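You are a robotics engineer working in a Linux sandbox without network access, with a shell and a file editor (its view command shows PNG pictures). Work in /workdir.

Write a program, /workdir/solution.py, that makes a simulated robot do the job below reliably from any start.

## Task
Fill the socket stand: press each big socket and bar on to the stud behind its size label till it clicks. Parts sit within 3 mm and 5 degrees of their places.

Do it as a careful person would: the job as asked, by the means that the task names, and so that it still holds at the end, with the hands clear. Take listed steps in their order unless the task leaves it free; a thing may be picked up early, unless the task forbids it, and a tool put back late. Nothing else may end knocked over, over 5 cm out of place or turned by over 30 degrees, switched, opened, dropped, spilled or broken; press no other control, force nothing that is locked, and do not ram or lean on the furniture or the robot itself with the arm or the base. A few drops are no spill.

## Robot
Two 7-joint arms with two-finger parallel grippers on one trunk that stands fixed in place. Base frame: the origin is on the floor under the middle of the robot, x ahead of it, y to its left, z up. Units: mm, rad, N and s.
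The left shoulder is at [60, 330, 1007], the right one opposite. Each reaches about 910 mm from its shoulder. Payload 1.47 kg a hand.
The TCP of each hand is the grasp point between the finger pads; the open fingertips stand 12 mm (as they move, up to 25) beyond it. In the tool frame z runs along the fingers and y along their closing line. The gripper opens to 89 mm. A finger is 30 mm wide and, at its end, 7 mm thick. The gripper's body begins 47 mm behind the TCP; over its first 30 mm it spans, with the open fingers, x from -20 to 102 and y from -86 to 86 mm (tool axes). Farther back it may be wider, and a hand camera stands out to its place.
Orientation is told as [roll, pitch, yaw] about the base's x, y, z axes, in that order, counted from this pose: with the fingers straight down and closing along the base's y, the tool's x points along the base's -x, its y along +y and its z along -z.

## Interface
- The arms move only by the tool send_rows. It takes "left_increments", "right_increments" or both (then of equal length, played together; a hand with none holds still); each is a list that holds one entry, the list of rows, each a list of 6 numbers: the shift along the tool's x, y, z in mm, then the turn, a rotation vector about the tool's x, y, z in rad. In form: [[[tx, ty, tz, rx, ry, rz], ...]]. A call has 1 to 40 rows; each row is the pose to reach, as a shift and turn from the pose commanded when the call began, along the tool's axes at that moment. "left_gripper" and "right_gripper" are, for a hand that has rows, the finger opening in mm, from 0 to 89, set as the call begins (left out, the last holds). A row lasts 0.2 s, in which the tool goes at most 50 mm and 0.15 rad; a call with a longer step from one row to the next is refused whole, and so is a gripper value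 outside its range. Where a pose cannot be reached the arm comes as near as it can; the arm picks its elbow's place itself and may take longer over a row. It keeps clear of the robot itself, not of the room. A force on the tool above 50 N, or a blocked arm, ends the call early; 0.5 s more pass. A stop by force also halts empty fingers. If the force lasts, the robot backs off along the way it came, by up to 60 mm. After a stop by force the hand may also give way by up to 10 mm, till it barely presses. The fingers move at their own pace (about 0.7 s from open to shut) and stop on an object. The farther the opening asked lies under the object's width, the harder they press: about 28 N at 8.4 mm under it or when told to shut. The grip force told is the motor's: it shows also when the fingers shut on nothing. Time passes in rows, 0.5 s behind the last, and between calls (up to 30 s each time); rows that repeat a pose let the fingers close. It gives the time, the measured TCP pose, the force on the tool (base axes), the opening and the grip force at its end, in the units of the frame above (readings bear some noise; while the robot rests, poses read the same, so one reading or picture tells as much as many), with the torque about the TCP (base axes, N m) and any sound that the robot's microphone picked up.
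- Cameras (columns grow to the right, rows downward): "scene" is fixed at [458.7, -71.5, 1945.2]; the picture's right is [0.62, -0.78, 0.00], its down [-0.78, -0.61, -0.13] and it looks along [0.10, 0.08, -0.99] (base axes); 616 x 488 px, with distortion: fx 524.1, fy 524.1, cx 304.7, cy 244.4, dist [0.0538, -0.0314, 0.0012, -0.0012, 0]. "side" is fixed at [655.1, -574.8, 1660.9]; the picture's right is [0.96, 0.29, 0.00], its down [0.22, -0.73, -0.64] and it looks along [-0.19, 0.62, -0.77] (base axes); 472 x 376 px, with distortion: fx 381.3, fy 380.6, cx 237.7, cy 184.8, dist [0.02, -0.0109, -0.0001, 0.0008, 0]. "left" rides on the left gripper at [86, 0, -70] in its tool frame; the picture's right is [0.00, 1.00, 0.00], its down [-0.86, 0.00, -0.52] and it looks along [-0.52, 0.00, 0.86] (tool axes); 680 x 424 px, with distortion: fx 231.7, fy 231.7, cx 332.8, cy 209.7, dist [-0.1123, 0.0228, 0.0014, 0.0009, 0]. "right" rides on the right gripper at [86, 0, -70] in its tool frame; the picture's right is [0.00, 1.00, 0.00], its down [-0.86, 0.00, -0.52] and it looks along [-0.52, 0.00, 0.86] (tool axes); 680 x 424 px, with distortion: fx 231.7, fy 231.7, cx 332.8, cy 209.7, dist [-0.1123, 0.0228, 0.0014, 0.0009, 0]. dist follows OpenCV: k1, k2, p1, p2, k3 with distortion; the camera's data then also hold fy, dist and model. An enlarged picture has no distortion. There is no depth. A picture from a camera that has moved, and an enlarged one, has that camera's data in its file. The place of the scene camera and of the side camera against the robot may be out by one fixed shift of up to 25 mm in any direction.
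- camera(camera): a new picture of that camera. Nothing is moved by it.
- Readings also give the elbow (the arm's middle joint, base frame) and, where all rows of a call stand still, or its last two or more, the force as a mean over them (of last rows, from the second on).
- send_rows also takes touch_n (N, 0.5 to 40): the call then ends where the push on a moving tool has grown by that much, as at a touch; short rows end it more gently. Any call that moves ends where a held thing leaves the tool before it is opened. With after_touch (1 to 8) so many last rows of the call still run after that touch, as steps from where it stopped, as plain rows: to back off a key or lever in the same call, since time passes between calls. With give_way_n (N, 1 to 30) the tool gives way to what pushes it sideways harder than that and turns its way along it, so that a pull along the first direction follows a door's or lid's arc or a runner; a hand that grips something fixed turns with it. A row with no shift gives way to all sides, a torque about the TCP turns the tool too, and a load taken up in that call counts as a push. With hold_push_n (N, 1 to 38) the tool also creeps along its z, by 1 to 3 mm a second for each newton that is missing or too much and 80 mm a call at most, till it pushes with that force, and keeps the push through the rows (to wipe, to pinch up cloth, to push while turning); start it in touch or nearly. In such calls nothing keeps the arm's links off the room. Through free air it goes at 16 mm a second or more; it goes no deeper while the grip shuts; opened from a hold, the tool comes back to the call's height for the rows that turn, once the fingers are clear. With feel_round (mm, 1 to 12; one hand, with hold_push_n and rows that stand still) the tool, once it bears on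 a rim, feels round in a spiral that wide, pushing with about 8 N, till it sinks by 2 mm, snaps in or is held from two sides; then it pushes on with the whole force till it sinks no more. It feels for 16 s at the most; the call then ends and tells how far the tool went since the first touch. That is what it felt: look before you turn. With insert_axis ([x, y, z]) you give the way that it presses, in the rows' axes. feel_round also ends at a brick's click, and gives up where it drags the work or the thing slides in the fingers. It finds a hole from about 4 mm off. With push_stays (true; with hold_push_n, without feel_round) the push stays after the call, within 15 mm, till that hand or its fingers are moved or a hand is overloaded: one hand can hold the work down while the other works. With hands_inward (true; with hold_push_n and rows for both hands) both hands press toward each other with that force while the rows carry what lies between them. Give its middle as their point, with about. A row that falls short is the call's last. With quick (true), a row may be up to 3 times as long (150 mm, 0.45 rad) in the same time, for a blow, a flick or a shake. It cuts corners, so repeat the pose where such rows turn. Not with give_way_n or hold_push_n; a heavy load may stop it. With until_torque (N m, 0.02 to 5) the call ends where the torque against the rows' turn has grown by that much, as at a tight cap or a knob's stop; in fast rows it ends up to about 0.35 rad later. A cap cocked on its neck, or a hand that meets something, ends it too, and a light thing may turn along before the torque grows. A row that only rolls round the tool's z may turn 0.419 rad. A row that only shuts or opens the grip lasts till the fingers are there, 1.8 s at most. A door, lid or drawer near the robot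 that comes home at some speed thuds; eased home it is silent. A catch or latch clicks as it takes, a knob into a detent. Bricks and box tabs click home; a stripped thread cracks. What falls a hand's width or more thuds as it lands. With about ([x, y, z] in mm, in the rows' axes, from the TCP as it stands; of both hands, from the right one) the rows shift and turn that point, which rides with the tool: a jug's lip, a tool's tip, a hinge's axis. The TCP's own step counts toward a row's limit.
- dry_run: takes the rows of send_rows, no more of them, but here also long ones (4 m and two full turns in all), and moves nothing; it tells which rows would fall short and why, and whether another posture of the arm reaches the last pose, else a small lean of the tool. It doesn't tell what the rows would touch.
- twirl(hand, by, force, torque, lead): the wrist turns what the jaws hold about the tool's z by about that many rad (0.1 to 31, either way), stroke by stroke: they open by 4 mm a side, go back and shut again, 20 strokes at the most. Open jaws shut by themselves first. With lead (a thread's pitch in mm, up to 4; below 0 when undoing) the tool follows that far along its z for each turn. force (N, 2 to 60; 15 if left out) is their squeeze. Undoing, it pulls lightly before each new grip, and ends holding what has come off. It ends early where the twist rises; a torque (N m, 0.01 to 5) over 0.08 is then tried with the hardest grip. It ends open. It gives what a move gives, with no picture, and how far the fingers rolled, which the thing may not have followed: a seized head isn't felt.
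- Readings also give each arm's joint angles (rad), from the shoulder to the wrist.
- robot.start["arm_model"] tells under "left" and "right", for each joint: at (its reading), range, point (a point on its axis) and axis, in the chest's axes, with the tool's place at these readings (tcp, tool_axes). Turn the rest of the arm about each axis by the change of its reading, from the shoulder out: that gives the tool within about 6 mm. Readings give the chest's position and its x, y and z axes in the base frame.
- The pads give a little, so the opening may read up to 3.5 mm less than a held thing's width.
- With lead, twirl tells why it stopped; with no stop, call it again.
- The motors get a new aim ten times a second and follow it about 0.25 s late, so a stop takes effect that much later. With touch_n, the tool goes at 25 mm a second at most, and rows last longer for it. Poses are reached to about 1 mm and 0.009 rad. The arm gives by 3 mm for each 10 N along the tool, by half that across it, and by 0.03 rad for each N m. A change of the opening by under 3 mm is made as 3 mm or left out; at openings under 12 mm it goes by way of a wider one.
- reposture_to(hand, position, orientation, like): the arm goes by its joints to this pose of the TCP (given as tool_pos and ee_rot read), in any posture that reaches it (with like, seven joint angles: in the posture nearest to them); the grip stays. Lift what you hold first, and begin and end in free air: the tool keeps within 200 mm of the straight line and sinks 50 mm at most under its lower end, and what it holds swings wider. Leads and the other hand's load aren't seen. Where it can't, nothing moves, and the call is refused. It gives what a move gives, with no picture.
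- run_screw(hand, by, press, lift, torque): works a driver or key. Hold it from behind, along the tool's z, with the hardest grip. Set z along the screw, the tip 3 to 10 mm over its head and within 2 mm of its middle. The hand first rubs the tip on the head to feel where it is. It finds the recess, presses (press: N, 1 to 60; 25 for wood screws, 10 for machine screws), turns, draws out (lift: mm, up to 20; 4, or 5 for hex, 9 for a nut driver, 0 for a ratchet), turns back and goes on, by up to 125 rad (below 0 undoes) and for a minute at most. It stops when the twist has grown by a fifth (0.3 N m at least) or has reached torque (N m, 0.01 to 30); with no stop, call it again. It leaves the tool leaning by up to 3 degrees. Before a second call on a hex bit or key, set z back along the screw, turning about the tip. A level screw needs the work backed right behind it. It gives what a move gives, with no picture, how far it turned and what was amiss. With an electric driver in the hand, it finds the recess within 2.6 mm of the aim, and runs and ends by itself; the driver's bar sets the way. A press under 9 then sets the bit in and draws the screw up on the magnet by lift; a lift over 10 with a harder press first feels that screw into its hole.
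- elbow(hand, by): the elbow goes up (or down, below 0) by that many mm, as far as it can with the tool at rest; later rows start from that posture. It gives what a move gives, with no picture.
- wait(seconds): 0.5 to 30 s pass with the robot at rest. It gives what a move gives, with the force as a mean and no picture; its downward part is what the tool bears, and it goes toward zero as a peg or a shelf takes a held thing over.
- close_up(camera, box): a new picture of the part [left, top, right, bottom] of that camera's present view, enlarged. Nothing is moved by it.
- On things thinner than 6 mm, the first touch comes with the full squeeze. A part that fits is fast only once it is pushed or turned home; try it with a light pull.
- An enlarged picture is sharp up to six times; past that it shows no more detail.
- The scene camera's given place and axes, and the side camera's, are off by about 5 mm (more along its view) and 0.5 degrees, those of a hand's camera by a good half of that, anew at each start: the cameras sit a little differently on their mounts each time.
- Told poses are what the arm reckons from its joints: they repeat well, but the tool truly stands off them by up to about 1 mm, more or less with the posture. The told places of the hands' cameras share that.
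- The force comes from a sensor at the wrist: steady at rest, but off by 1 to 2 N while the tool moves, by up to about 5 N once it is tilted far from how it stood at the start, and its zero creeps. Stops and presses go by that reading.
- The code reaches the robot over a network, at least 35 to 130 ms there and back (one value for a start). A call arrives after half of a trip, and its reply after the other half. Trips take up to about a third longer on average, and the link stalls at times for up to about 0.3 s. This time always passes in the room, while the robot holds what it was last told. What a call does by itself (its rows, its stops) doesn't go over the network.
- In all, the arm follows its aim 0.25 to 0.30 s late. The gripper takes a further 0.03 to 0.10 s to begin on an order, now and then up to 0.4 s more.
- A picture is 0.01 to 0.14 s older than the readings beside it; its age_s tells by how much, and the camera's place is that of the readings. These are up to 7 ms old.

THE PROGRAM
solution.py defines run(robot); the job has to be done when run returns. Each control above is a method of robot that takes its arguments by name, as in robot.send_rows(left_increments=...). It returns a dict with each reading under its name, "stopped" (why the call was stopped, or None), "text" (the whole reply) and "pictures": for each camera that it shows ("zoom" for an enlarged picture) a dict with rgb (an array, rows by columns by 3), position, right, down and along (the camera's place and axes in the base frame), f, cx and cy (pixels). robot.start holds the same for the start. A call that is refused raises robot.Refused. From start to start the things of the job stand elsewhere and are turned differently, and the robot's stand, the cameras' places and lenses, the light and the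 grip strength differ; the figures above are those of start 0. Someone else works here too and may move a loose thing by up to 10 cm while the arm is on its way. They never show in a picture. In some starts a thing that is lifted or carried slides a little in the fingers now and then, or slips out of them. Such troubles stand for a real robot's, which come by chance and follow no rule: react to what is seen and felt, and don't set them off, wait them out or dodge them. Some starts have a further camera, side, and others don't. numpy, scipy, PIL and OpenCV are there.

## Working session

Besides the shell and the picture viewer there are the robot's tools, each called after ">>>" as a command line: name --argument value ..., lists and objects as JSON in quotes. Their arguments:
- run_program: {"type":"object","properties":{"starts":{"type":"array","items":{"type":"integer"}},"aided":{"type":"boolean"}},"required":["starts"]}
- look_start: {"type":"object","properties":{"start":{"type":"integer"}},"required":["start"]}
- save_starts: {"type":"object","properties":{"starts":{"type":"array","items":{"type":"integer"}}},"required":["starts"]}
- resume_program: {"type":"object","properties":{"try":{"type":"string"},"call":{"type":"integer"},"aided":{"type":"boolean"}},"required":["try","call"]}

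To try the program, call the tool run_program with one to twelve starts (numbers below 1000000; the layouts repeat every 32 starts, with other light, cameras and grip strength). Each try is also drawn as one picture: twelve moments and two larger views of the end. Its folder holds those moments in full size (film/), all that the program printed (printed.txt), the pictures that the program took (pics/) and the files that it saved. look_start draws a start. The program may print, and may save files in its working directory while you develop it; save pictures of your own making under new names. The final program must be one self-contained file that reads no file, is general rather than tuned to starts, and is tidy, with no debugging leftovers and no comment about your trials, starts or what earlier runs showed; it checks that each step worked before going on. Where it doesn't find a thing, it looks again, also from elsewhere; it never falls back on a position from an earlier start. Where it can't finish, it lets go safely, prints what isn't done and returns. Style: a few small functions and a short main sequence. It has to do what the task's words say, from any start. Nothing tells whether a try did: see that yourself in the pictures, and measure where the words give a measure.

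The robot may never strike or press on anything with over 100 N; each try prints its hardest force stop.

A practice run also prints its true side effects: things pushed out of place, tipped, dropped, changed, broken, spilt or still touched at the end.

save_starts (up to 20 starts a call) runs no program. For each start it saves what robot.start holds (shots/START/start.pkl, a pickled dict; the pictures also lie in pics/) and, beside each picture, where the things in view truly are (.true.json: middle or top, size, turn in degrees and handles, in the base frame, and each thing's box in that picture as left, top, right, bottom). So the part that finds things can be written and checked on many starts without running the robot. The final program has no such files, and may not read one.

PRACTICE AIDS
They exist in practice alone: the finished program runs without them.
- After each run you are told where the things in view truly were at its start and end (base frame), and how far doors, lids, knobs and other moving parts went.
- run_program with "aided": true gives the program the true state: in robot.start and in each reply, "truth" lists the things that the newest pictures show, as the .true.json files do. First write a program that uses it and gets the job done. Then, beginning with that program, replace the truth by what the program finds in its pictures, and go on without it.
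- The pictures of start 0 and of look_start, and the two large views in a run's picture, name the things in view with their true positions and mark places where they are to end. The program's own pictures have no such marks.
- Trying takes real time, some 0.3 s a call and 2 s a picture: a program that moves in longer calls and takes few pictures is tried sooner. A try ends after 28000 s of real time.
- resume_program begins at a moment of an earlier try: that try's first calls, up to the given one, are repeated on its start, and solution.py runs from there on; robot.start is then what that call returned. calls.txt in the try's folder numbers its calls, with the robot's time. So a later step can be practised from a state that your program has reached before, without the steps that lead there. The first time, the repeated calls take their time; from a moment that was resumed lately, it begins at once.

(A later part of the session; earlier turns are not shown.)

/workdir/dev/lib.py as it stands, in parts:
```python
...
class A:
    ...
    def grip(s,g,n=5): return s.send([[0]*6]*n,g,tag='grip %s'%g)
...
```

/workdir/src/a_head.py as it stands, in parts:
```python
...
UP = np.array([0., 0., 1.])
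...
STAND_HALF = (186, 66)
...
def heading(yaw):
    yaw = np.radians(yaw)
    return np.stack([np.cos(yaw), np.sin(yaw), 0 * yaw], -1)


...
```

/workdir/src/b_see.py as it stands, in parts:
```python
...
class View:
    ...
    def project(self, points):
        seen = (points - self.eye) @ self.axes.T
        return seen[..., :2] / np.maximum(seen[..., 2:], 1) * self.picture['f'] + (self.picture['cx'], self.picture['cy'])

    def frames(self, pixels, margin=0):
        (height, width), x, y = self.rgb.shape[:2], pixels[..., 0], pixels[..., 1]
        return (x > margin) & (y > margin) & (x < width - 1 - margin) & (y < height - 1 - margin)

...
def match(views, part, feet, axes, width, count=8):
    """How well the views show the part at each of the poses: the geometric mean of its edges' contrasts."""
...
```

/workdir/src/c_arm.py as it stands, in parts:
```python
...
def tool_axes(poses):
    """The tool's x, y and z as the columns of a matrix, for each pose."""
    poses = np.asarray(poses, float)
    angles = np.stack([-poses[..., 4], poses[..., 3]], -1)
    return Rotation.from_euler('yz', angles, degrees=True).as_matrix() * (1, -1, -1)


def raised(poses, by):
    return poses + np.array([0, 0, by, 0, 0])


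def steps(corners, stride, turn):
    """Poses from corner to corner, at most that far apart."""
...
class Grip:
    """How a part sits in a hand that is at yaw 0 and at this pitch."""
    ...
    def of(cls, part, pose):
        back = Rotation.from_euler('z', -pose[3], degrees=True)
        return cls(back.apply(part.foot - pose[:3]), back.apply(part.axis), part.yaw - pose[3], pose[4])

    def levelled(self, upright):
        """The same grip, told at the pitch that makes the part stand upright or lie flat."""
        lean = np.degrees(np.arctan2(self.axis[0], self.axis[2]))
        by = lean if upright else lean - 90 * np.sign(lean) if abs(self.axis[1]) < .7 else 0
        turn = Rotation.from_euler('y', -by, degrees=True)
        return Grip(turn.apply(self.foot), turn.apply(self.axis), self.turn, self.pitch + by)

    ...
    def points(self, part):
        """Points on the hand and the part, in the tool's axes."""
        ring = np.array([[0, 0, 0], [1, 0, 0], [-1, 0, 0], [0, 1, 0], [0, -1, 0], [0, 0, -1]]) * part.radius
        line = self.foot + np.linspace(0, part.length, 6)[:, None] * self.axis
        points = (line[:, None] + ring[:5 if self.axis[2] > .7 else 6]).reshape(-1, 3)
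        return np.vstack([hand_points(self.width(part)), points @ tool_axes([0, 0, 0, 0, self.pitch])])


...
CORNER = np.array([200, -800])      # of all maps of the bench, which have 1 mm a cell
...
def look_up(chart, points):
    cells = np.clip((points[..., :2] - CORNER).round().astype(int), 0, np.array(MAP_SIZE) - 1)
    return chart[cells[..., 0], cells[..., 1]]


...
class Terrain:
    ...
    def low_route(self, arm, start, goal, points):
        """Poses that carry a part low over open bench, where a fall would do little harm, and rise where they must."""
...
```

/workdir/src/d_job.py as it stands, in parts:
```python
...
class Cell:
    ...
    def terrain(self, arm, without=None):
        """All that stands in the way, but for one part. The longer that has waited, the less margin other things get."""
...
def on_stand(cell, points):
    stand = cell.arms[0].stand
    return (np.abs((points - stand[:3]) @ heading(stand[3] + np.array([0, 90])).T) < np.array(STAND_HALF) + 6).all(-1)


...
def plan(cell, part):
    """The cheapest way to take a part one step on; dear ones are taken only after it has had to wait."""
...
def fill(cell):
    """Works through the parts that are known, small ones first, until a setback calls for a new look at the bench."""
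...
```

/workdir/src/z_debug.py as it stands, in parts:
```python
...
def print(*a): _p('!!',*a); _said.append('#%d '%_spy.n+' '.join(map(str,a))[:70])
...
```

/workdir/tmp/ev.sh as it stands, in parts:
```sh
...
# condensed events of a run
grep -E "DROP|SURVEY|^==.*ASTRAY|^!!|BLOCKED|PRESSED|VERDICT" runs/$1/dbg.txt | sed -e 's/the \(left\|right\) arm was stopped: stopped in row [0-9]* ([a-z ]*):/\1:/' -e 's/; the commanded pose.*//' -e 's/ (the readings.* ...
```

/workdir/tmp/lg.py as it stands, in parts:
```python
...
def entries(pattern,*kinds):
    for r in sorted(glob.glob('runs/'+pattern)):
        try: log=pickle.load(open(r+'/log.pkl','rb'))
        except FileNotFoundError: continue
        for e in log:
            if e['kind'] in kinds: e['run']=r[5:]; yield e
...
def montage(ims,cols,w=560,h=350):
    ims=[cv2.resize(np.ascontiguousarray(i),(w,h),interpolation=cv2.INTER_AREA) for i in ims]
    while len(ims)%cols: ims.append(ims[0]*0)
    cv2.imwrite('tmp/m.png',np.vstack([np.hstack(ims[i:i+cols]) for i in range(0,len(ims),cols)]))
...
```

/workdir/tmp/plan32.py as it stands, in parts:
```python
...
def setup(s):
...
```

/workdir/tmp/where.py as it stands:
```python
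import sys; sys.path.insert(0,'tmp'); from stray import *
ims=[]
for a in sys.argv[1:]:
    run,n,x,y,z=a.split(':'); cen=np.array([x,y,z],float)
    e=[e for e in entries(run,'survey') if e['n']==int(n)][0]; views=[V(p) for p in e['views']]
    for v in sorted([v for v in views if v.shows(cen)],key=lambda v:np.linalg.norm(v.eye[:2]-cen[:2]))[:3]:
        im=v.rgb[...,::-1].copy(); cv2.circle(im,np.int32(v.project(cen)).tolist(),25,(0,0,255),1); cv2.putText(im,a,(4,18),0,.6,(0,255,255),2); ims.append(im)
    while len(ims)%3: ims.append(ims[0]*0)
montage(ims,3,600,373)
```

View /workdir/tmp/m.png

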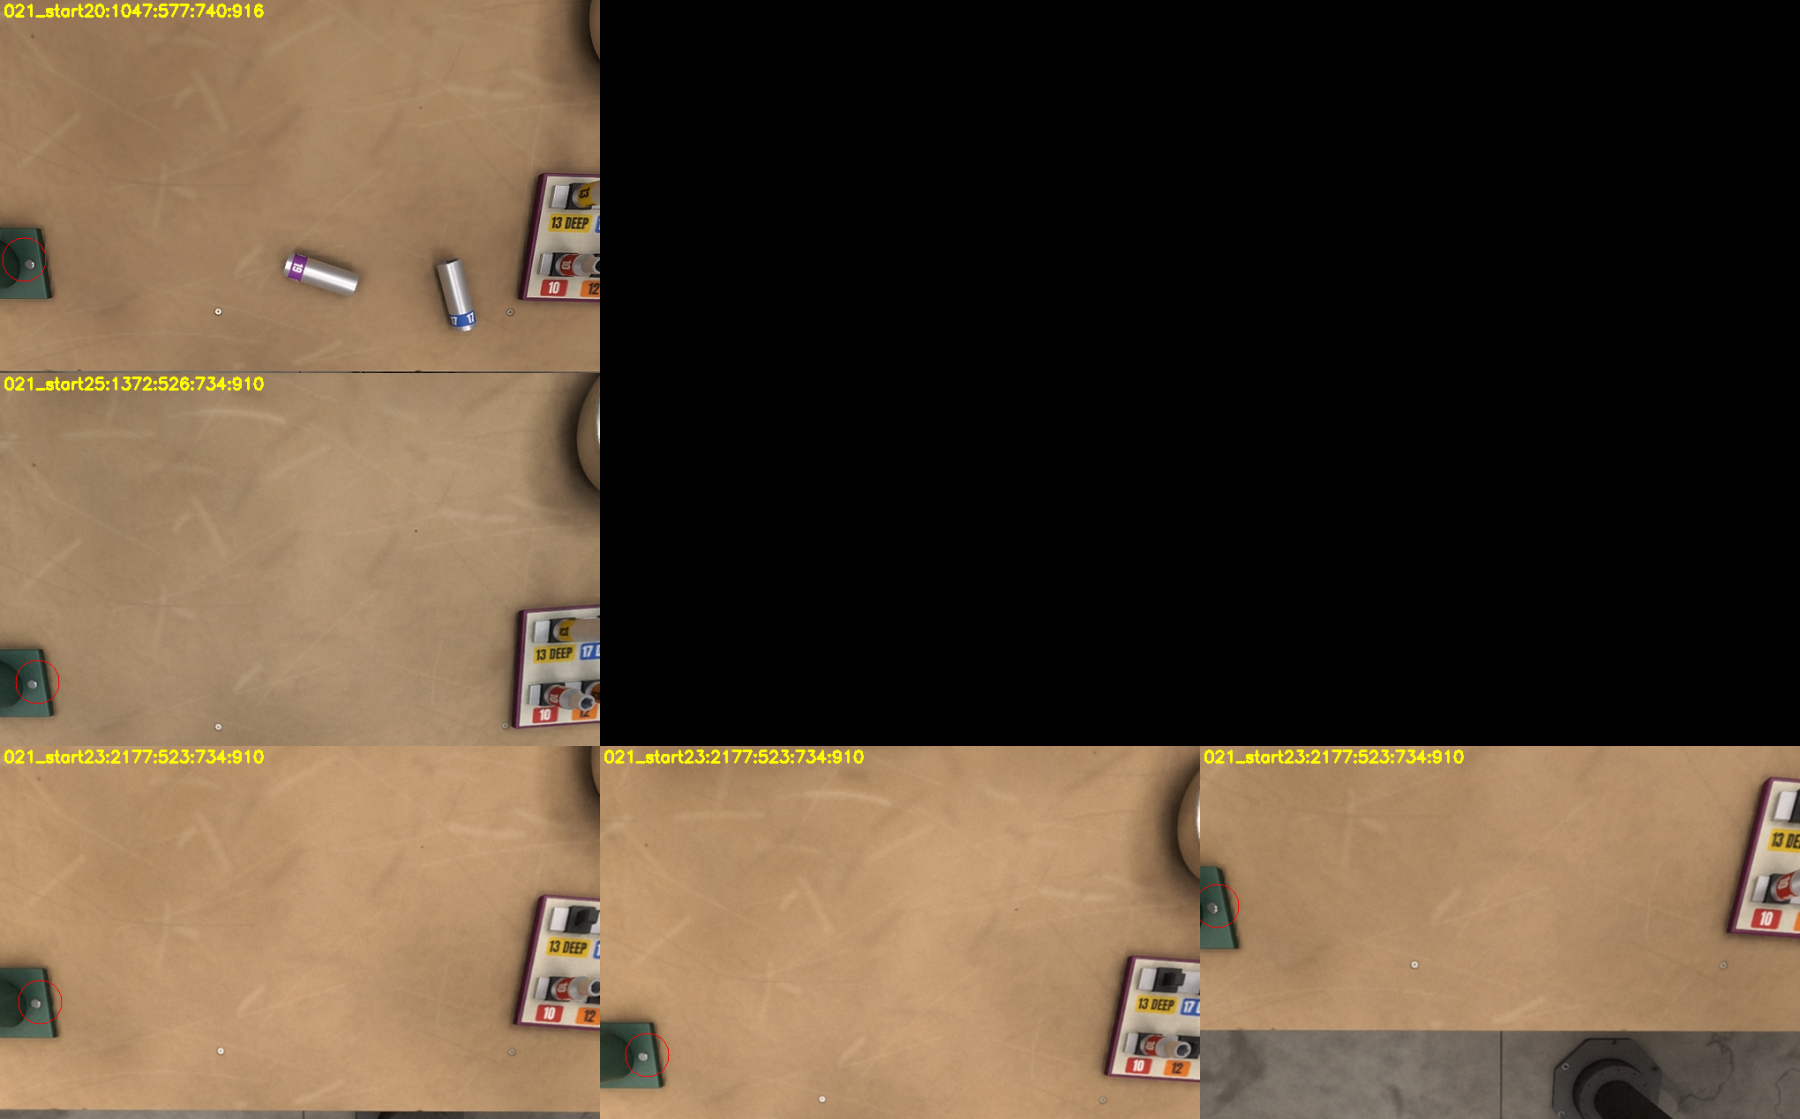

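```bash
cd /workdir; cat > tmp/slips.py <<'E'
import sys,re,glob; sys.path.insert(0,'tmp'); from lg import *
for r in sorted(sum([glob.glob('runs/'+p) for p in sys.argv[1:]],[])):
    try: L=open(r+'/dbg.txt').read().split('\n'); sv=[e for e in entries(r[5:],'survey')]
    except FileNotFoundError: continue
    name=None; step=None
    for i,l in enumerate(L):
        m=re.match(r'== (.*) #',l)
        if m: name=m.group(1)
        m=re.match(r'   seen (.*?) \[',l)
        if m: name=m.group(1)
        m=re.match(r'   plan .* (seat|stand|lay) cost',l)
        if m: step=m.group(1); pl=l
        m=re.match(r'\s+#(\d+) \[(.*?)\].*held thing left',l)
        if m:
            n=int(m.group(1)); pos=np.array(m.group(2).split(),float); e=[e for e in sv if e['n']>n]
            if not e or 'stands' not in e[0]: continue
            t=e[0]['truth'][name]; st=e[0]['stands'][0]; R=np.array([heading(st[3]),heading(st[3]+90),UP]).T
            rel=(pos-st[:3])@R; c=np.array(t['centre']); rc=(c-st[:3])@R
            print(r[5:],name.ljust(8),step.ljust(5),'at',np.int32(rel),'OVER' if (abs(rel[:2])<np.array(STAND_HALF)+10).all() else '    ','moved %3d'%np.linalg.norm((c-pos)[:2]),'tilt %3d'%t['tilt'],'FLOOR' if c[2]<800 else 'ONSTAND' if (abs(rc[:2])<np.array(STAND_HALF)).all() else '')
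E
python3 tmp/slips.py '019*' '020*' '021*' > tmp/slips.out; wc -l tmp/slips.out; cut -c5- tmp/slips.out | sed 's/start//'
```

```text
43 tmp/slips.out
1 19       seat  at [ 12 145  64]      moved  40 tilt   0 
11 12       seat  at [-303 -109   71]      moved  17 tilt  90 
11 22       seat  at [-138  -97   72]      moved  32 tilt   0 
11 12       lay   at [-409  -73   50]      moved  10 tilt  90 
11 19       seat  at [-237  -91   82]      moved  32 tilt   0 
11 12       seat  at [-112  -34  103] OVER moved  79 tilt  92 
2 15       seat  at [134  81  78]      moved 136 tilt  90 
2 22       seat  at [-232  -61   76]      moved  31 tilt   0 
2 12       seat  at [-183  -98   81]      moved  36 tilt   0 
2 15       seat  at [110  78  92]      moved  13 tilt   0 
7 24 deep  seat  at [ 26  99 121]      moved  39 tilt   0 
7 bar 125  seat  at [151  37 165] OVER moved 112 tilt  92 
11 14       seat  at [247 -73  66]      moved  17 tilt   0 
12 13       seat  at [339  92 163]      moved  24 tilt  90 
12 10       lay   at [-232  -19   82]      moved  21 tilt  90 
12 10       stand at [-441  -33   72]      moved   3 tilt  90 
12 14       seat  at [-22 -24  96] OVER moved  38 tilt  99 ONSTAND
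12 bar 75   seat  at [169  97  92]      moved  40 tilt   0 
12 bar 75   seat  at [102  46 143] OVER moved   3 tilt   0 ONSTAND
12 bar 125  seat  at [145  53 173] OVER moved  10 tilt   0 ONSTAND
18 14       seat  at [206 -65  78]      moved   7 tilt  90 
19 15       seat  at [211  -7  78]      moved  16 tilt   0 
19 17 deep  seat  at [-263   72  107]      moved   8 tilt  90 
2 19       seat  at [-176  -89   79]      moved  48 tilt   0 
2 19       seat  at [-104  -84   77]      moved  16 tilt  90 
2 24 deep  seat  at [-347   79  105]      moved  30 tilt   0 
2 bar 75   seat  at [102  41 118] OVER moved  54 tilt  80 
5 17 deep  seat  at [-146   90  183]      moved  12 tilt   0 
5 bar 75   lay   at [285   3  58]      moved  92 tilt  94 
20 24 deep  lay   at [-714  -39  111]      moved 769 tilt   0 ONSTAND
21 10       seat  at [-214  -14   80]      moved   8 tilt   0 
21 14       seat  at [226 -58  88]      moved  22 tilt   0 
21 13       seat  at [-108  -88  106]      moved  20 tilt   0 
21 15       stand at [  -5 -103   71]      moved   8 tilt  90 
21 21 deep  seat  at [-243   80  115]      moved  13 tilt   0 
23 15       stand at [182 -99  75]      moved  16 tilt  90 
23 14       stand at [233  -1  70]      moved   6 tilt  90 
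23 15       seat  at [-350  -94  142]      moved  67 tilt  90 
23 14       stand at [280 -32  67]      moved  14 tilt  90 
23 bar 75   stand at [283 -31  76]      moved 233 tilt  94 
23 bar 75   stand at [358  20 147]      moved  83 tilt  94 FLOOR
24 17       seat  at [100 -49 124] OVER moved  43 tilt   0 ONSTAND
24 17       seat  at [249 -93  67]      moved  10 tilt   0 
```

```bash
cd /workdir; awk '/^survey #1375/,/^survey #2177/' runs/021_start23/dbg.txt | grep -v "stand \[\|SURVEY MISS" | sed 's/  */ /g; s/stopped in row [0-9]* ([a-z ]*): //; s/; the commanded.*//' | cut -c1-170 | head -60
```

```text
survey #1375 t=2109: 12?; 19?; 13 deep(L); 19 deep; 24 deep(L); bar 75(L); bar 125;
== 13 deep #1375 t=2109 
 seen 13 deep [ 716.3 -210.5 909.7] lying 33 err [-0.5 1.7 -1.3] yaw -33.0 tilt 90
 plan right [ 741.2 -194.1 929.2 33.5 15. ] -> [ 495.6 -267.5 929.2 60. 15. ] lay cost 8
!! the fingers met something over 13 deep
survey #1469 t=2256: 12?; 19?; 13 deep(L); 19 deep; 24 deep(L); bar 75(L); bar 125;
== 24 deep #1469 t=2256 
 seen 24 deep [602.9 392.8 914.7] lying -63 err [-1.4 -0.4 -1.3] yaw -28.0 tilt 90
 plan left [623.8 352.4 929.8 -62.7 -30. ] -> [592.5 393.1 944.2 -60. 60. ] stand cost 0
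 [truth] 24 deep moved [622.0, 359.0, 916.0] -> [676.0, 371.0, 916.0] tilt 90 yaw -62.0->67.0 (call 1475)
!! 24 deep is gone
survey #1565 t=2406: 12?; 19?; 13 deep(L); 19 deep; 24 deep(L); bar 75(L); bar 125;
== 19 deep #1565 t=2406 
 seen 19 deep [540.3 299.8 898.7] err [-1.7 -1.2 -0.8] yaw 0.0 tilt 0
 plan left [540.3 299.8 976.7 30. 0. ] -> [599.2 73.6 996.2 -63.8 0. ] seat cost 0
 picked #1575 gap 26.2 off [-0.7 -0.2 0. 0.3 0. ] INHAND [ 2.5 -0.1 2.3] t0 y0 J[ 0.1 0. -0.1 2. 0. 1.1 0.6]
 slide [0.] 0.82
 #1582 [ 600.6 71.9 1008.7] F [ 1.1 -1. 1.2] gap 26.2 
 #1583 [ 600.6 71.2 1008.7] F [ 1.6 -1.7 3.2] gap 26.2 
 #1584 [ 601.2 70.1 1008.1] F [ 1.1 -1.7 6.5] gap 26.2 
 enter h 11.9 F [-0.2 -0.9 10. ] False TRUE [ 7.1 0.5 12.5] t3 y0
 #1587 [ 602.8 70.1 1008.1] F [ 0.9 -0.8 1. ] gap 26.2 
 #1588 [ 602.5 69.8 1008.1] F [ 1.8 -1.1 3.1] gap 26.2 
 #1589 [ 602.8 68.7 1007.6] F [ 1.5 -1.7 6.6] gap 26.2 
 enter h 11.4 F [ 0. -0.9 10.2] False TRUE [ 7.5 1.4 11.5] t5 y0
 #1592 [ 599.8 74.1 1003.9] F [ 1.4 -0.6 0.8] gap 26.2 
 #1593 [ 599.8 74. 1001.6] F [ 1.5 -0.8 1.1] gap 26.2 
 #1594 [ 599.7 74.3 1000.9] F [ 1.2 -0.6 3.4] gap 26.2 
 #1595 [ 599.7 73.9 1000.4] F [ 0.7 -0.4 5.6] gap 26.2 
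 enter h 4.2 F [-0.7 0.5 9.3] False TRUE [2.6 0.4 4.5] t3 y0
 #1596 [600. 73.5 999.9] F [ 0.7 -0.4 7.9] gap 26.2 
 #1597 [599.6 74.5 996.1] F [ 1.2 -1. 5.7] gap 26.2 snap
 ENGAGED 19 deep True click True pitch 0 depth -0.1 TRUE [1.7 0.8 0.5] t2 y0
 let go F [ 2.1 -1.3 -3.4] [599.5 74.7 996.1 -64.4 0.3] J[ 0.3 0.4 0.2 1.4 -0.1 1.3 -0.6]
== 13 deep #1600 t=2462 
 seen 13 deep [ 716.5 -210.2 909.7] lying 33 err [-0.4 2. -1.3] yaw -33.0 tilt 90
 plan right [ 741.3 -193.8 929.2 33.5 15. ] -> [ 495.6 -267.5 929.2 60. 15. ] lay cost 8
!! the fingers did not close on 13 deep
survey #1702 t=2623: 12?; 19?; 13 deep(L); 24 deep(L); bar 75(L); bar 125;
== 24 deep #1702 t=2623 
 seen 24 deep [639.4 384.9 914.7] lying -23 err [-1.1 -0.8 -1.3] yaw 23.0 tilt 90
 plan left [671.7 371.5 925.6 -22.5 0. ] -> [536.5 380. 925.6 -0. 0. ] lay cost 7
 picked #1713 gap 31.5 off [-0.2 0.2 0. 0.2 -0.1] INHAND [1. 0.1 1.3] t90 y-23 J[ 0. 0.5 -0.1 1.4 0. 1.2 -0.5]
 let go F [ 1.3 -0.6 -4. ] [536.4 380. 925.5 -0.1 -0.1] J[ 0. 0.1 -0.2 2.1 0. 1. -0.1]
== 24 deep #1717 t=2652 
 seen 24 deep [501.1 376.9 914.7] lying 1 err [-1.5 -0.7 -1.3] yaw 0.0 tilt 90
 plan left [546.5 377.4 929.8 0.6 -30. ] -> [492.5 393.1 944.2 -60. 60. ] stand cost 0
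 picked #1726 gap 31.1 off [-0.2 -0.1 0.7 0.1 0.1] INHAND [ 1.4 -0.2 1.3] t90 y1 J[ 0. 0.6 -0.1 1.4 0. 1.7 -0.1]
 let go F [ 2.3 -0.3 -1.1] [492.7 393.2 943.6 -59.9 60.3] J[ 0. 0. -0.6 2.4 1.1 1.3 -2.3]
== 24 deep #1732 t=2677 
 seen 24 deep [499.1 379.2 898.7] err [-1.9 -0.8 -0.8] yaw 0.0 tilt 0
 plan left [499.1 379.2 976.7 -15. 10. ] -> [592.8 -26.1 996.2 -61.7 10. ] seat cost 0
 picked #1741 gap 31.8 off [ 0.4 0.4 0. -0.3 -0.3] INHAND [1.4 0.6 2.3] t0 y-1 J[-0.2 -0.2 0.1 2.3 0.1 0.9 -0.5]
 slide [0.] 0.71
 #1748 [ 592.8 -26.2 1004.2] F [4. 0.9 0.1] gap 31.8 
 #1749 [ 593.2 -26.1 1001.7] F [2.8 0.3 0.9] gap 31.8 
 #1750 [ 593.2 -26.1 1001. ] F [2.1 0.7 3. ] gap 31.8 
 enter h 4.8 F [0.5 1.2 7.6] False TRUE [1.7 0.3 5.5] t1 y-1
 #1751 [ 593.1 -25.9 1000.4] F [ 1.8 -0.3 5.4] gap 31.8 
 #1752 [593.2 -26. 999.8] F [ 1.6 -0.4 7.4] gap 31.8 
```

```bash
cd /workdir; python3 tmp/where.py 021_start23:1469:700:-150:910 021_start23:1881:700:-350:910 021_start23:2083:748:-189:910 2>&1 | tail -1
```

```text
(no output)
```

View /workdir/tmp/m.png

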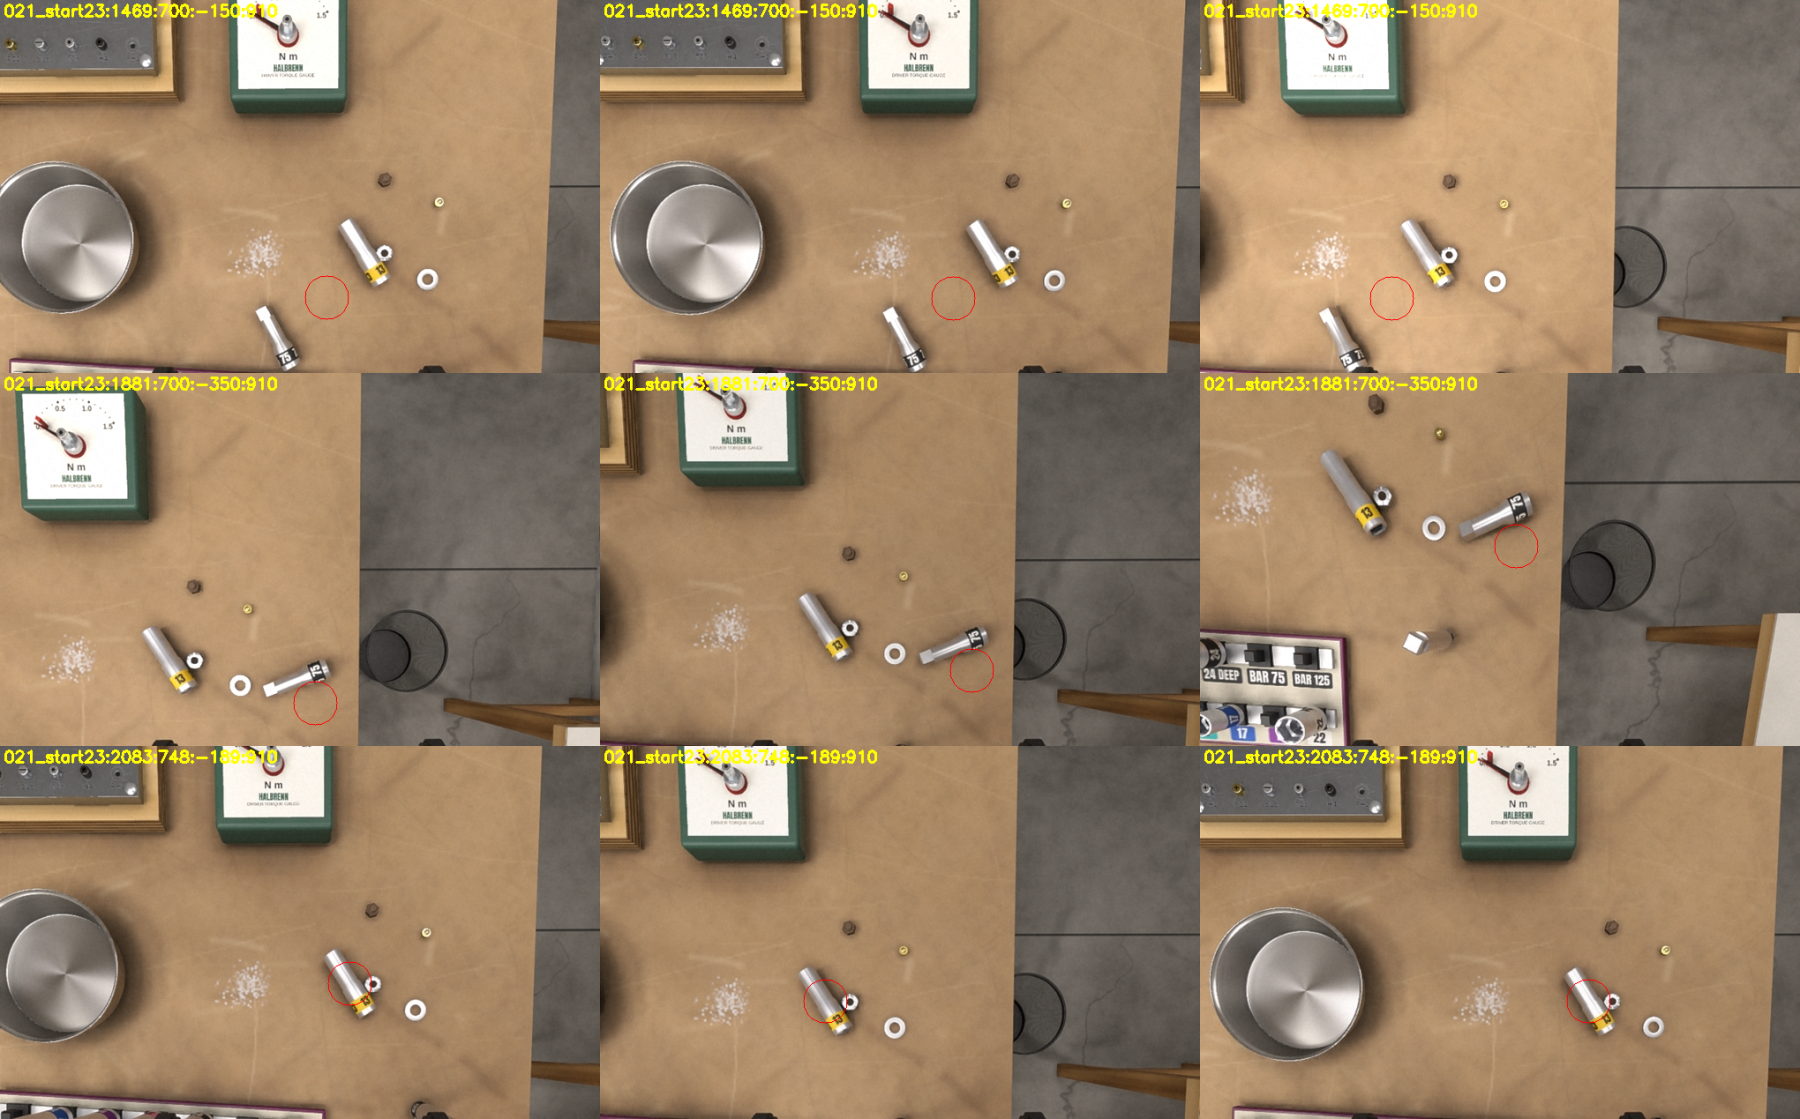

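```bash
cd /workdir; f() { grep -v "stand \[\|SURVEY MISS\|^survey" | sed 's/  */ /g; s/stopped in row [0-9]* ([a-z ]*): //; s/; the commanded.*//' | cut -c1-170; }; awk '/^== 14 #249/,/^== 14 #3[6-9]/' runs/021_start20/dbg.txt | f | head -14; awk '/^== 24 deep #1115/,/^== 24 deep #1282/' runs/021_start24/dbg.txt | f | grep -v "^==" | head -24; sed -n '251,258p' runs/021_start20/calls.txt | cut -c1-250; ls runs/021_start20 runs/021_start20/film | head -40 | tr '\n' ' '
```

```text
== 14 #249 t=387 ASTRAY [546.6 26.7 921.9] [-48.3 -87.6 -0.2] err [ 0.4 0. -0.1] yaw 17.0 tilt 90
 plan left [519.4 -22.5 944.3 61.1 60. ] -> [558.5 567.9 933. 120. 59.9] lay cost 15
 [truth] 14 moved [537.0, 10.0, 922.0] -> [540.0, 16.0, 922.0] tilt 90 yaw -31.0->-27.0 (call 255)
!! the fingers did not close on 14
== 14 #304 t=485 ASTRAY [547.6 33.6 921.3] [-43.5 -90. -3.3] err [-0.7 0.5 -1.3] yaw 13.0 tilt 90
 plan right [525.1 -13. 945.7 64.2 45. ] -> [ 514.5 -188.6 936.5 -80. 43.1] lay cost 15
 [truth] 14 moved [540.0, 16.0, 922.0] -> [542.0, 23.0, 922.0] tilt 90 yaw -27.0->-16.0 (call 311)
!! the fingers did not close on 14
== 14 #356 t=580 ASTRAY [546.3 41.8 921.6] [-24.7 -96.9 -2.2] err [-0.4 0.4 -0.8] yaw 1.0 tilt 90
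 plan right [527.6 27. 946.3 -14.3 30. ] -> [ 522.5 -234.3 935.2 100. 30. ] lay cost 16
 picked #365 gap 38.0 off [ 0.4 -0.3 0.2 -0.3 0. ] INHAND [ 0.5 -0. 0.8] t90 y-1 J[ 0.2 0.3 0.6 1.9 -0.8 0.9 1.6]
 let go F [ 0.6 -0.3 1.2] [ 521.5 -234.6 936. 99.5 30.1] J[-0.1 0.1 0. 2.1 0.6 1.1 -2. ]
== 17 #370 t=632 
 seen 17 [ 639. -237.3 899.5] err [-0. -1.3 -0.5] yaw 0.0 tilt 0
 BLOCKED 24 deep
 BLOCKED 24 deep
 plan right [577.4 13.4 959.2 129.4 45. ] -> [ 457.3 -164.2 939.6 -40. 45.8] lay cost 30
!! the fingers did not close on 24 deep
 plan left [509.1 27.2 952.7 42.3 60. ] -> [520. 454.6 933.5 -60. 60. ] lay cost 29
 elbow left J[-1.1 -0.9 1.7 1.9 -0.2 1. 1.6] [509.1 27.2 997.7 42.3 60. ]
 elbow -> J[-1.7 -0.3 2.6 1.8 -0.9 1.3 2.1]
!! the fingers did not close on 24 deep
 cramped left J[-1.7 -0.4 2.6 1.9 -0.9 1.2 2.1]
 elbow left J[-1.6 -0.2 2.6 1.7 -0.9 1.4 1.9] [ 508.8 28.6 1089.1 44. 59.9]
 elbow -> J[-1.6 -0.2 2.6 1.7 -0.9 1.4 1.9]
 elbow left J[-1.8 1.1 2.4 1.7 -0.8 2.2 0.4] [ 360. 480. 1180. 0. 0.]
 elbow -> J[-2.9 0.5 2.7 1.8 -0.2 1.8 -0.2]
 cramped left J[-2.9 0.5 2.7 1.8 -0.2 1.8 -0.2]
 plan left [509. 27.3 952.6 41.9 60. ] -> [520.1 454.6 933.1 -60. 60. ] lay cost 29
!! the fingers did not close on 24 deep
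251 417.8 s send_rows
252 419.0 s elbow
253 420.2 s send_rows
254 422.8 s send_rows
255 424.4 s send_rows
256 426.0 s send_rows
257 427.8 s send_rows
258 431.7 s send_rows
runs/021_start20: calls.txt dbg.txt film film.png log.pkl map1047.png map1196.png map1404.png map152.png map1526.png map1638.png map1776.png map1882.png map1986.png map2091.png map2184.png map2278.png map249.png map304.png map356.png map509.png map685.png map71.png map912.png pics printed.txt solution.py  runs/021_start20/film: 00_0s.png 01_69s.png 02_164s.png 03_347s.png 04_713s.png 05_985s.png 06_1211s.png 07_1677s.png 08_2290s.png 09_2817s.png 
```

```bash
cd /workdir; cat > tmp/crop.py <<'E'
import sys; sys.path.insert(0,'tmp'); from stray import *
ims=[]
for a in sys.argv[1:]:
    run,ns,name=a.split(':')
    for e in entries(run,'survey'):
        if str(e['n']) not in ns.split(','): continue
        cen=np.array(e['truth'][name]['centre'],float); views=[V(p) for p in e['views'][:18]]
        v=sorted([v for v in views if v.frames(v.project(cen),30)],key=lambda v:np.linalg.norm(v.eye[:2]-cen[:2]))[0]
        x,y=np.int32(v.project(cen)); im=cv2.copyMakeBorder(v.rgb[...,::-1].copy(),400,400,400,400,0)[y+325:y+475,x+300:x+500].copy()
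        cv2.putText(im,'%s %d %s'%(run[4:].replace('start',''),e['n'],name),(2,12),0,.4,(0,255,255),1); ims.append(im)
montage(ims,min(4,len(ims)),400,300)
E
python3 tmp/crop.py "021_start20:249,304,356:14" "021_start24:1115,1169,1334:24 deep" "021_start21:289:22" "021_start25:654:19"
```

```text
(no output)
```

View /workdir/tmp/m.png

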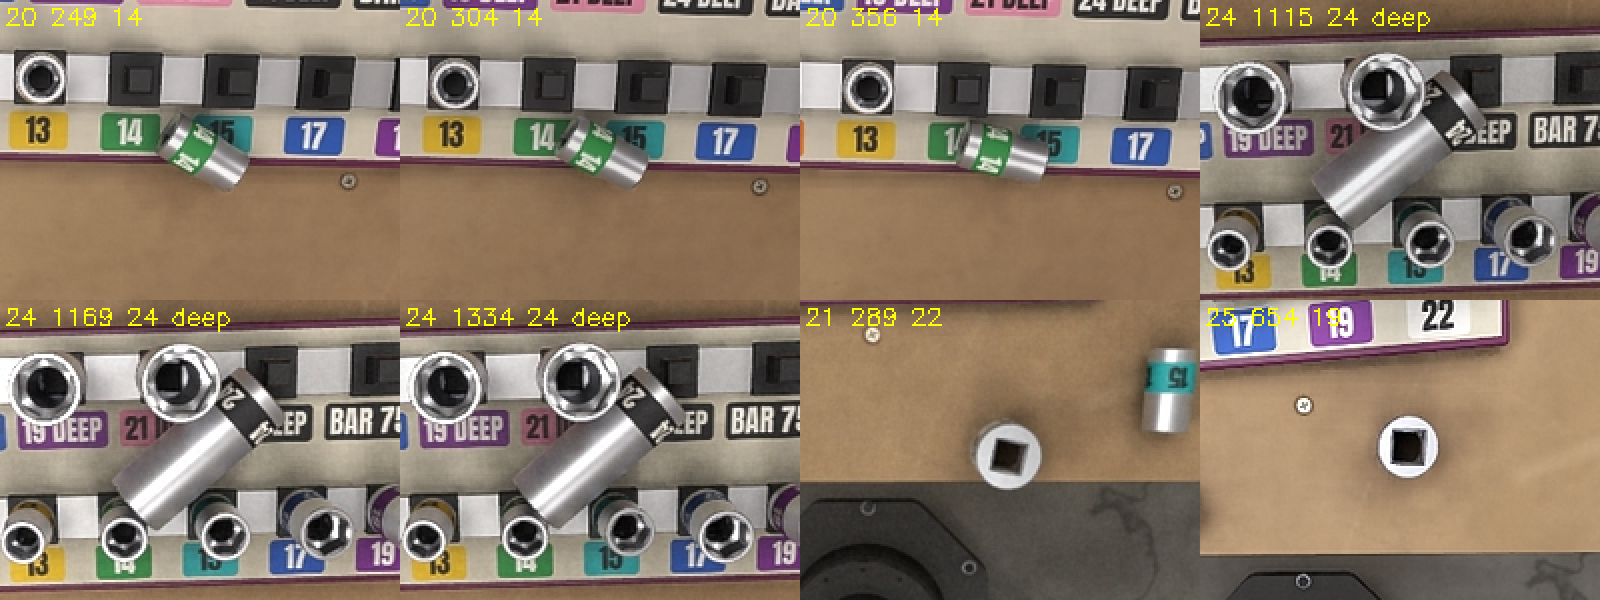

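```bash
cd /workdir; grep -n "ENGAGED 17 \|truth\] 17 moved\|truth\] 15 moved" runs/021_start24/dbg.txt | cut -c1-150; python3 - <<'E'
import sys; sys.path.insert(0,'tmp'); from lg import *
for e in entries('021_start24','survey'): print(e['n'],[(e['truth'][n]['centre'],e['truth'][n]['tilt']) for n in ('17','15')]) if e['n']>800 else 0
E
grep -h "ENGAGED\|PRESSED" runs/019*/dbg.txt runs/02*/dbg.txt | grep "click True" | sed 's/.*TRUE \[//; s/\].*//' | awk '{print int($3+0.5)}' | sort -n | uniq -c; grep -h "ENGAGED" runs/019*/dbg.txt runs/02*/dbg.txt | grep -c "click False"; grep -H "PRESSED" runs/019*/dbg.txt runs/02*/dbg.txt | cut -c6-120
```

```text
254:   ENGAGED 17 True click True pitch 0 depth 0.1 TRUE [-0.  -0.7  0. ] t0 y-1
437:   ENGAGED 17 deep True click True pitch 0 depth -1.1 TRUE [0.6 0.4 0.5] t0 y-3
851 [([505.0, -1.0, 939.0], 0), ([504.0, 43.0, 939.0], 0)]
983 [([505.0, -1.0, 939.0], 0), ([504.0, 43.0, 939.0], 0)]
1115 [([505.0, -1.0, 939.0], 0), ([504.0, 43.0, 939.0], 0)]
1169 [([505.0, -1.0, 939.0], 0), ([504.0, 43.0, 939.0], 0)]
1230 [([504.0, 0.0, 941.0], 4), ([504.0, 42.0, 940.0], 3)]
1282 [([504.0, 0.0, 941.0], 4), ([504.0, 42.0, 940.0], 4)]
1334 [([504.0, 0.0, 941.0], 3), ([504.0, 42.0, 940.0], 4)]
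1390 [([504.0, 0.0, 941.0], 4), ([504.0, 42.0, 940.0], 3)]
1552 [([504.0, 0.0, 941.0], 3), ([504.0, 42.0, 940.0], 3)]
1657 [([504.0, 0.0, 941.0], 3), ([504.0, 42.0, 940.0], 2)]
1702 [([504.0, 0.0, 941.0], 3), ([504.0, 42.0, 940.0], 2)]
1744 [([504.0, 0.0, 941.0], 3), ([504.0, 42.0, 940.0], 2)]
1791 [([504.0, 0.0, 941.0], 3), ([504.0, 42.0, 940.0], 2)]
1836 [([504.0, 0.0, 941.0], 3), ([504.0, 42.0, 940.0], 2)]
1882 [([504.0, 0.0, 941.0], 3), ([504.0, 42.0, 940.0], 2)]
    139 0
    111 1
14
019_start11/dbg.txt:   PRESSED 13 deep -6.282402001389187 click False TRUE [ 49.9  42.5 -43.5] t83 y-40
019_start11/dbg.txt:   PRESSED 13 deep -4.088486871754412 click False TRUE [ -5.7 307.1 -47.5] t90 y20
019_start2/dbg.txt:   PRESSED bar 125 -6.4373343047507205 click False TRUE [-41.8  22.3 -63.5] t94 y9
019_start5/dbg.txt:   PRESSED 10 -4.092571261491457 click False TRUE [-885.7  -10.1 -928. ] t90 y-38
019_start5/dbg.txt:   PRESSED 12 -6.050048839576334 click False TRUE [-1296.    474.6  -928. ] t90 y10
019_start7/dbg.txt:   PRESSED 21 deep 1.6664897026810195 click True TRUE [1.  0.2 0.5] t0 y-2
020_start11/dbg.txt:   PRESSED bar 75 0.5848447745364638 click False TRUE [ 0.4 -1.4  1.5] t0 y0
020_start12/dbg.txt:   PRESSED bar 125 -0.620742373173016 click True TRUE [ 0.3 -0.2  0.5] t0 y2
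020_start19/dbg.txt:   PRESSED 17 deep 1.8241715887193095 click True TRUE [ 0.7 -0.2  0.5] t0 y0
020_start2/dbg.txt:   PRESSED 19 deep 1.820587081320923 click True TRUE [0.1 0.4 0.5] t0 y-2
020_start5/dbg.txt:   PRESSED 17 deep 1.851019493908666 click True TRUE [0.  0.1 0.5] t0 y-2
021_start20/dbg.txt:   PRESSED 17 deep True click True TRUE [ 0.2  0.2 -0.5] t0 y2
021_start23/dbg.txt:   PRESSED 17 deep True click True TRUE [0.1 0.9 0.5] t3 y0
```

```bash
cd /workdir; cat > tmp/routes.py <<'E'
import sys; sys.path.insert(0,'tmp'); from plan32 import *
import off
stats=[]
def draw(s):
    c=setup(s); rng=np.random.default_rng(s); im=np.dstack([np.uint8(np.clip(c.terrain(c.arms[0]).heights*2.,0,255))]*3); im[c.room<=0]=(60,30,0)
    def advance(c,p):
        w=plan(c,p); g,goal=w.grasp,w.goal; grip=Grip.of(p,g).levelled(w.step!='lay')
        r=c.terrain(w.arm,p).low_route(w.arm,g,raised(goal,35 if w.step=='seat' else 25),grip.points(p)); r=steps(np.vstack([g,r]),5,2)
        low=np.array([(q[:3]+grip.points(p)[-30:]@tool_axes(q).T)[:,2].min() for q in r])-900; on=on_stand(c,r[:,:3])
        stats.append((w.step=='seat',len(r),on.sum(),low[on].max(initial=0),low.max(),(look_up(c.room,r)<50).sum(),(low*on).sum(),p.length))
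        for q,h in zip(r,low): cv2.circle(im,np.int32(q[:2]-CORNER)[::-1].tolist(),1,(0,255,0) if h<45 else (0,255,255) if h<70 else (0,0,255),-1)
        if w.step=='seat': p.seated=True
        else:
            turn=Rotation.from_euler('z',goal[3],degrees=True); was=p.upright; p.foot,p.axis=goal[:3]+turn.apply(grip.foot),turn.apply(grip.axis); p.relays=p.relays+1 if was==p.upright else 0; p.yaw=goal[3]+grip.turn+(0 if was else rng.uniform(0,90))
    off.advance=advance; off.fill(c)
    return im[100:650,350:1400][::-1,::-1]
ims=[draw(s) for s in map(int,sys.argv[1:])]
S=np.array(stats,float)
for name,m in (('short',(S[:,0]>0)&(S[:,7]<50)),('tall',(S[:,0]>0)&(S[:,7]>50)),('other',S[:,0]==0)):
    print(name,m.sum(),'len %.0f  over stand %.0f mm  top over stand %.0f (>70: %.0f%%)  top %.0f  near edge %.0f mm  area %.0f'%(5*S[m,1].mean(),5*S[m,2].mean(),S[m,3].mean(),100*(S[m,3]>70).mean(),S[m,4].mean(),5*S[m,5].mean(),5*S[m,6].mean()))
cv2.imwrite('tmp/m.png',np.vstack([np.hstack(ims[i:i+2]) for i in (0,2)]))
E
python3 tmp/routes.py 20 21 22 23 24 25 10 17
```

```text
short 64 len 469  over stand 113 mm  top over stand 66 (>70: 47%)  top 67  near edge 151 mm  area 7040
tall 56 len 487  over stand 111 mm  top over stand 76 (>70: 41%)  top 77  near edge 127 mm  area 8875
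other 32 len 520  over stand 4 mm  top over stand 6 (>70: 6%)  top 49  near edge 224 mm  area 332
```

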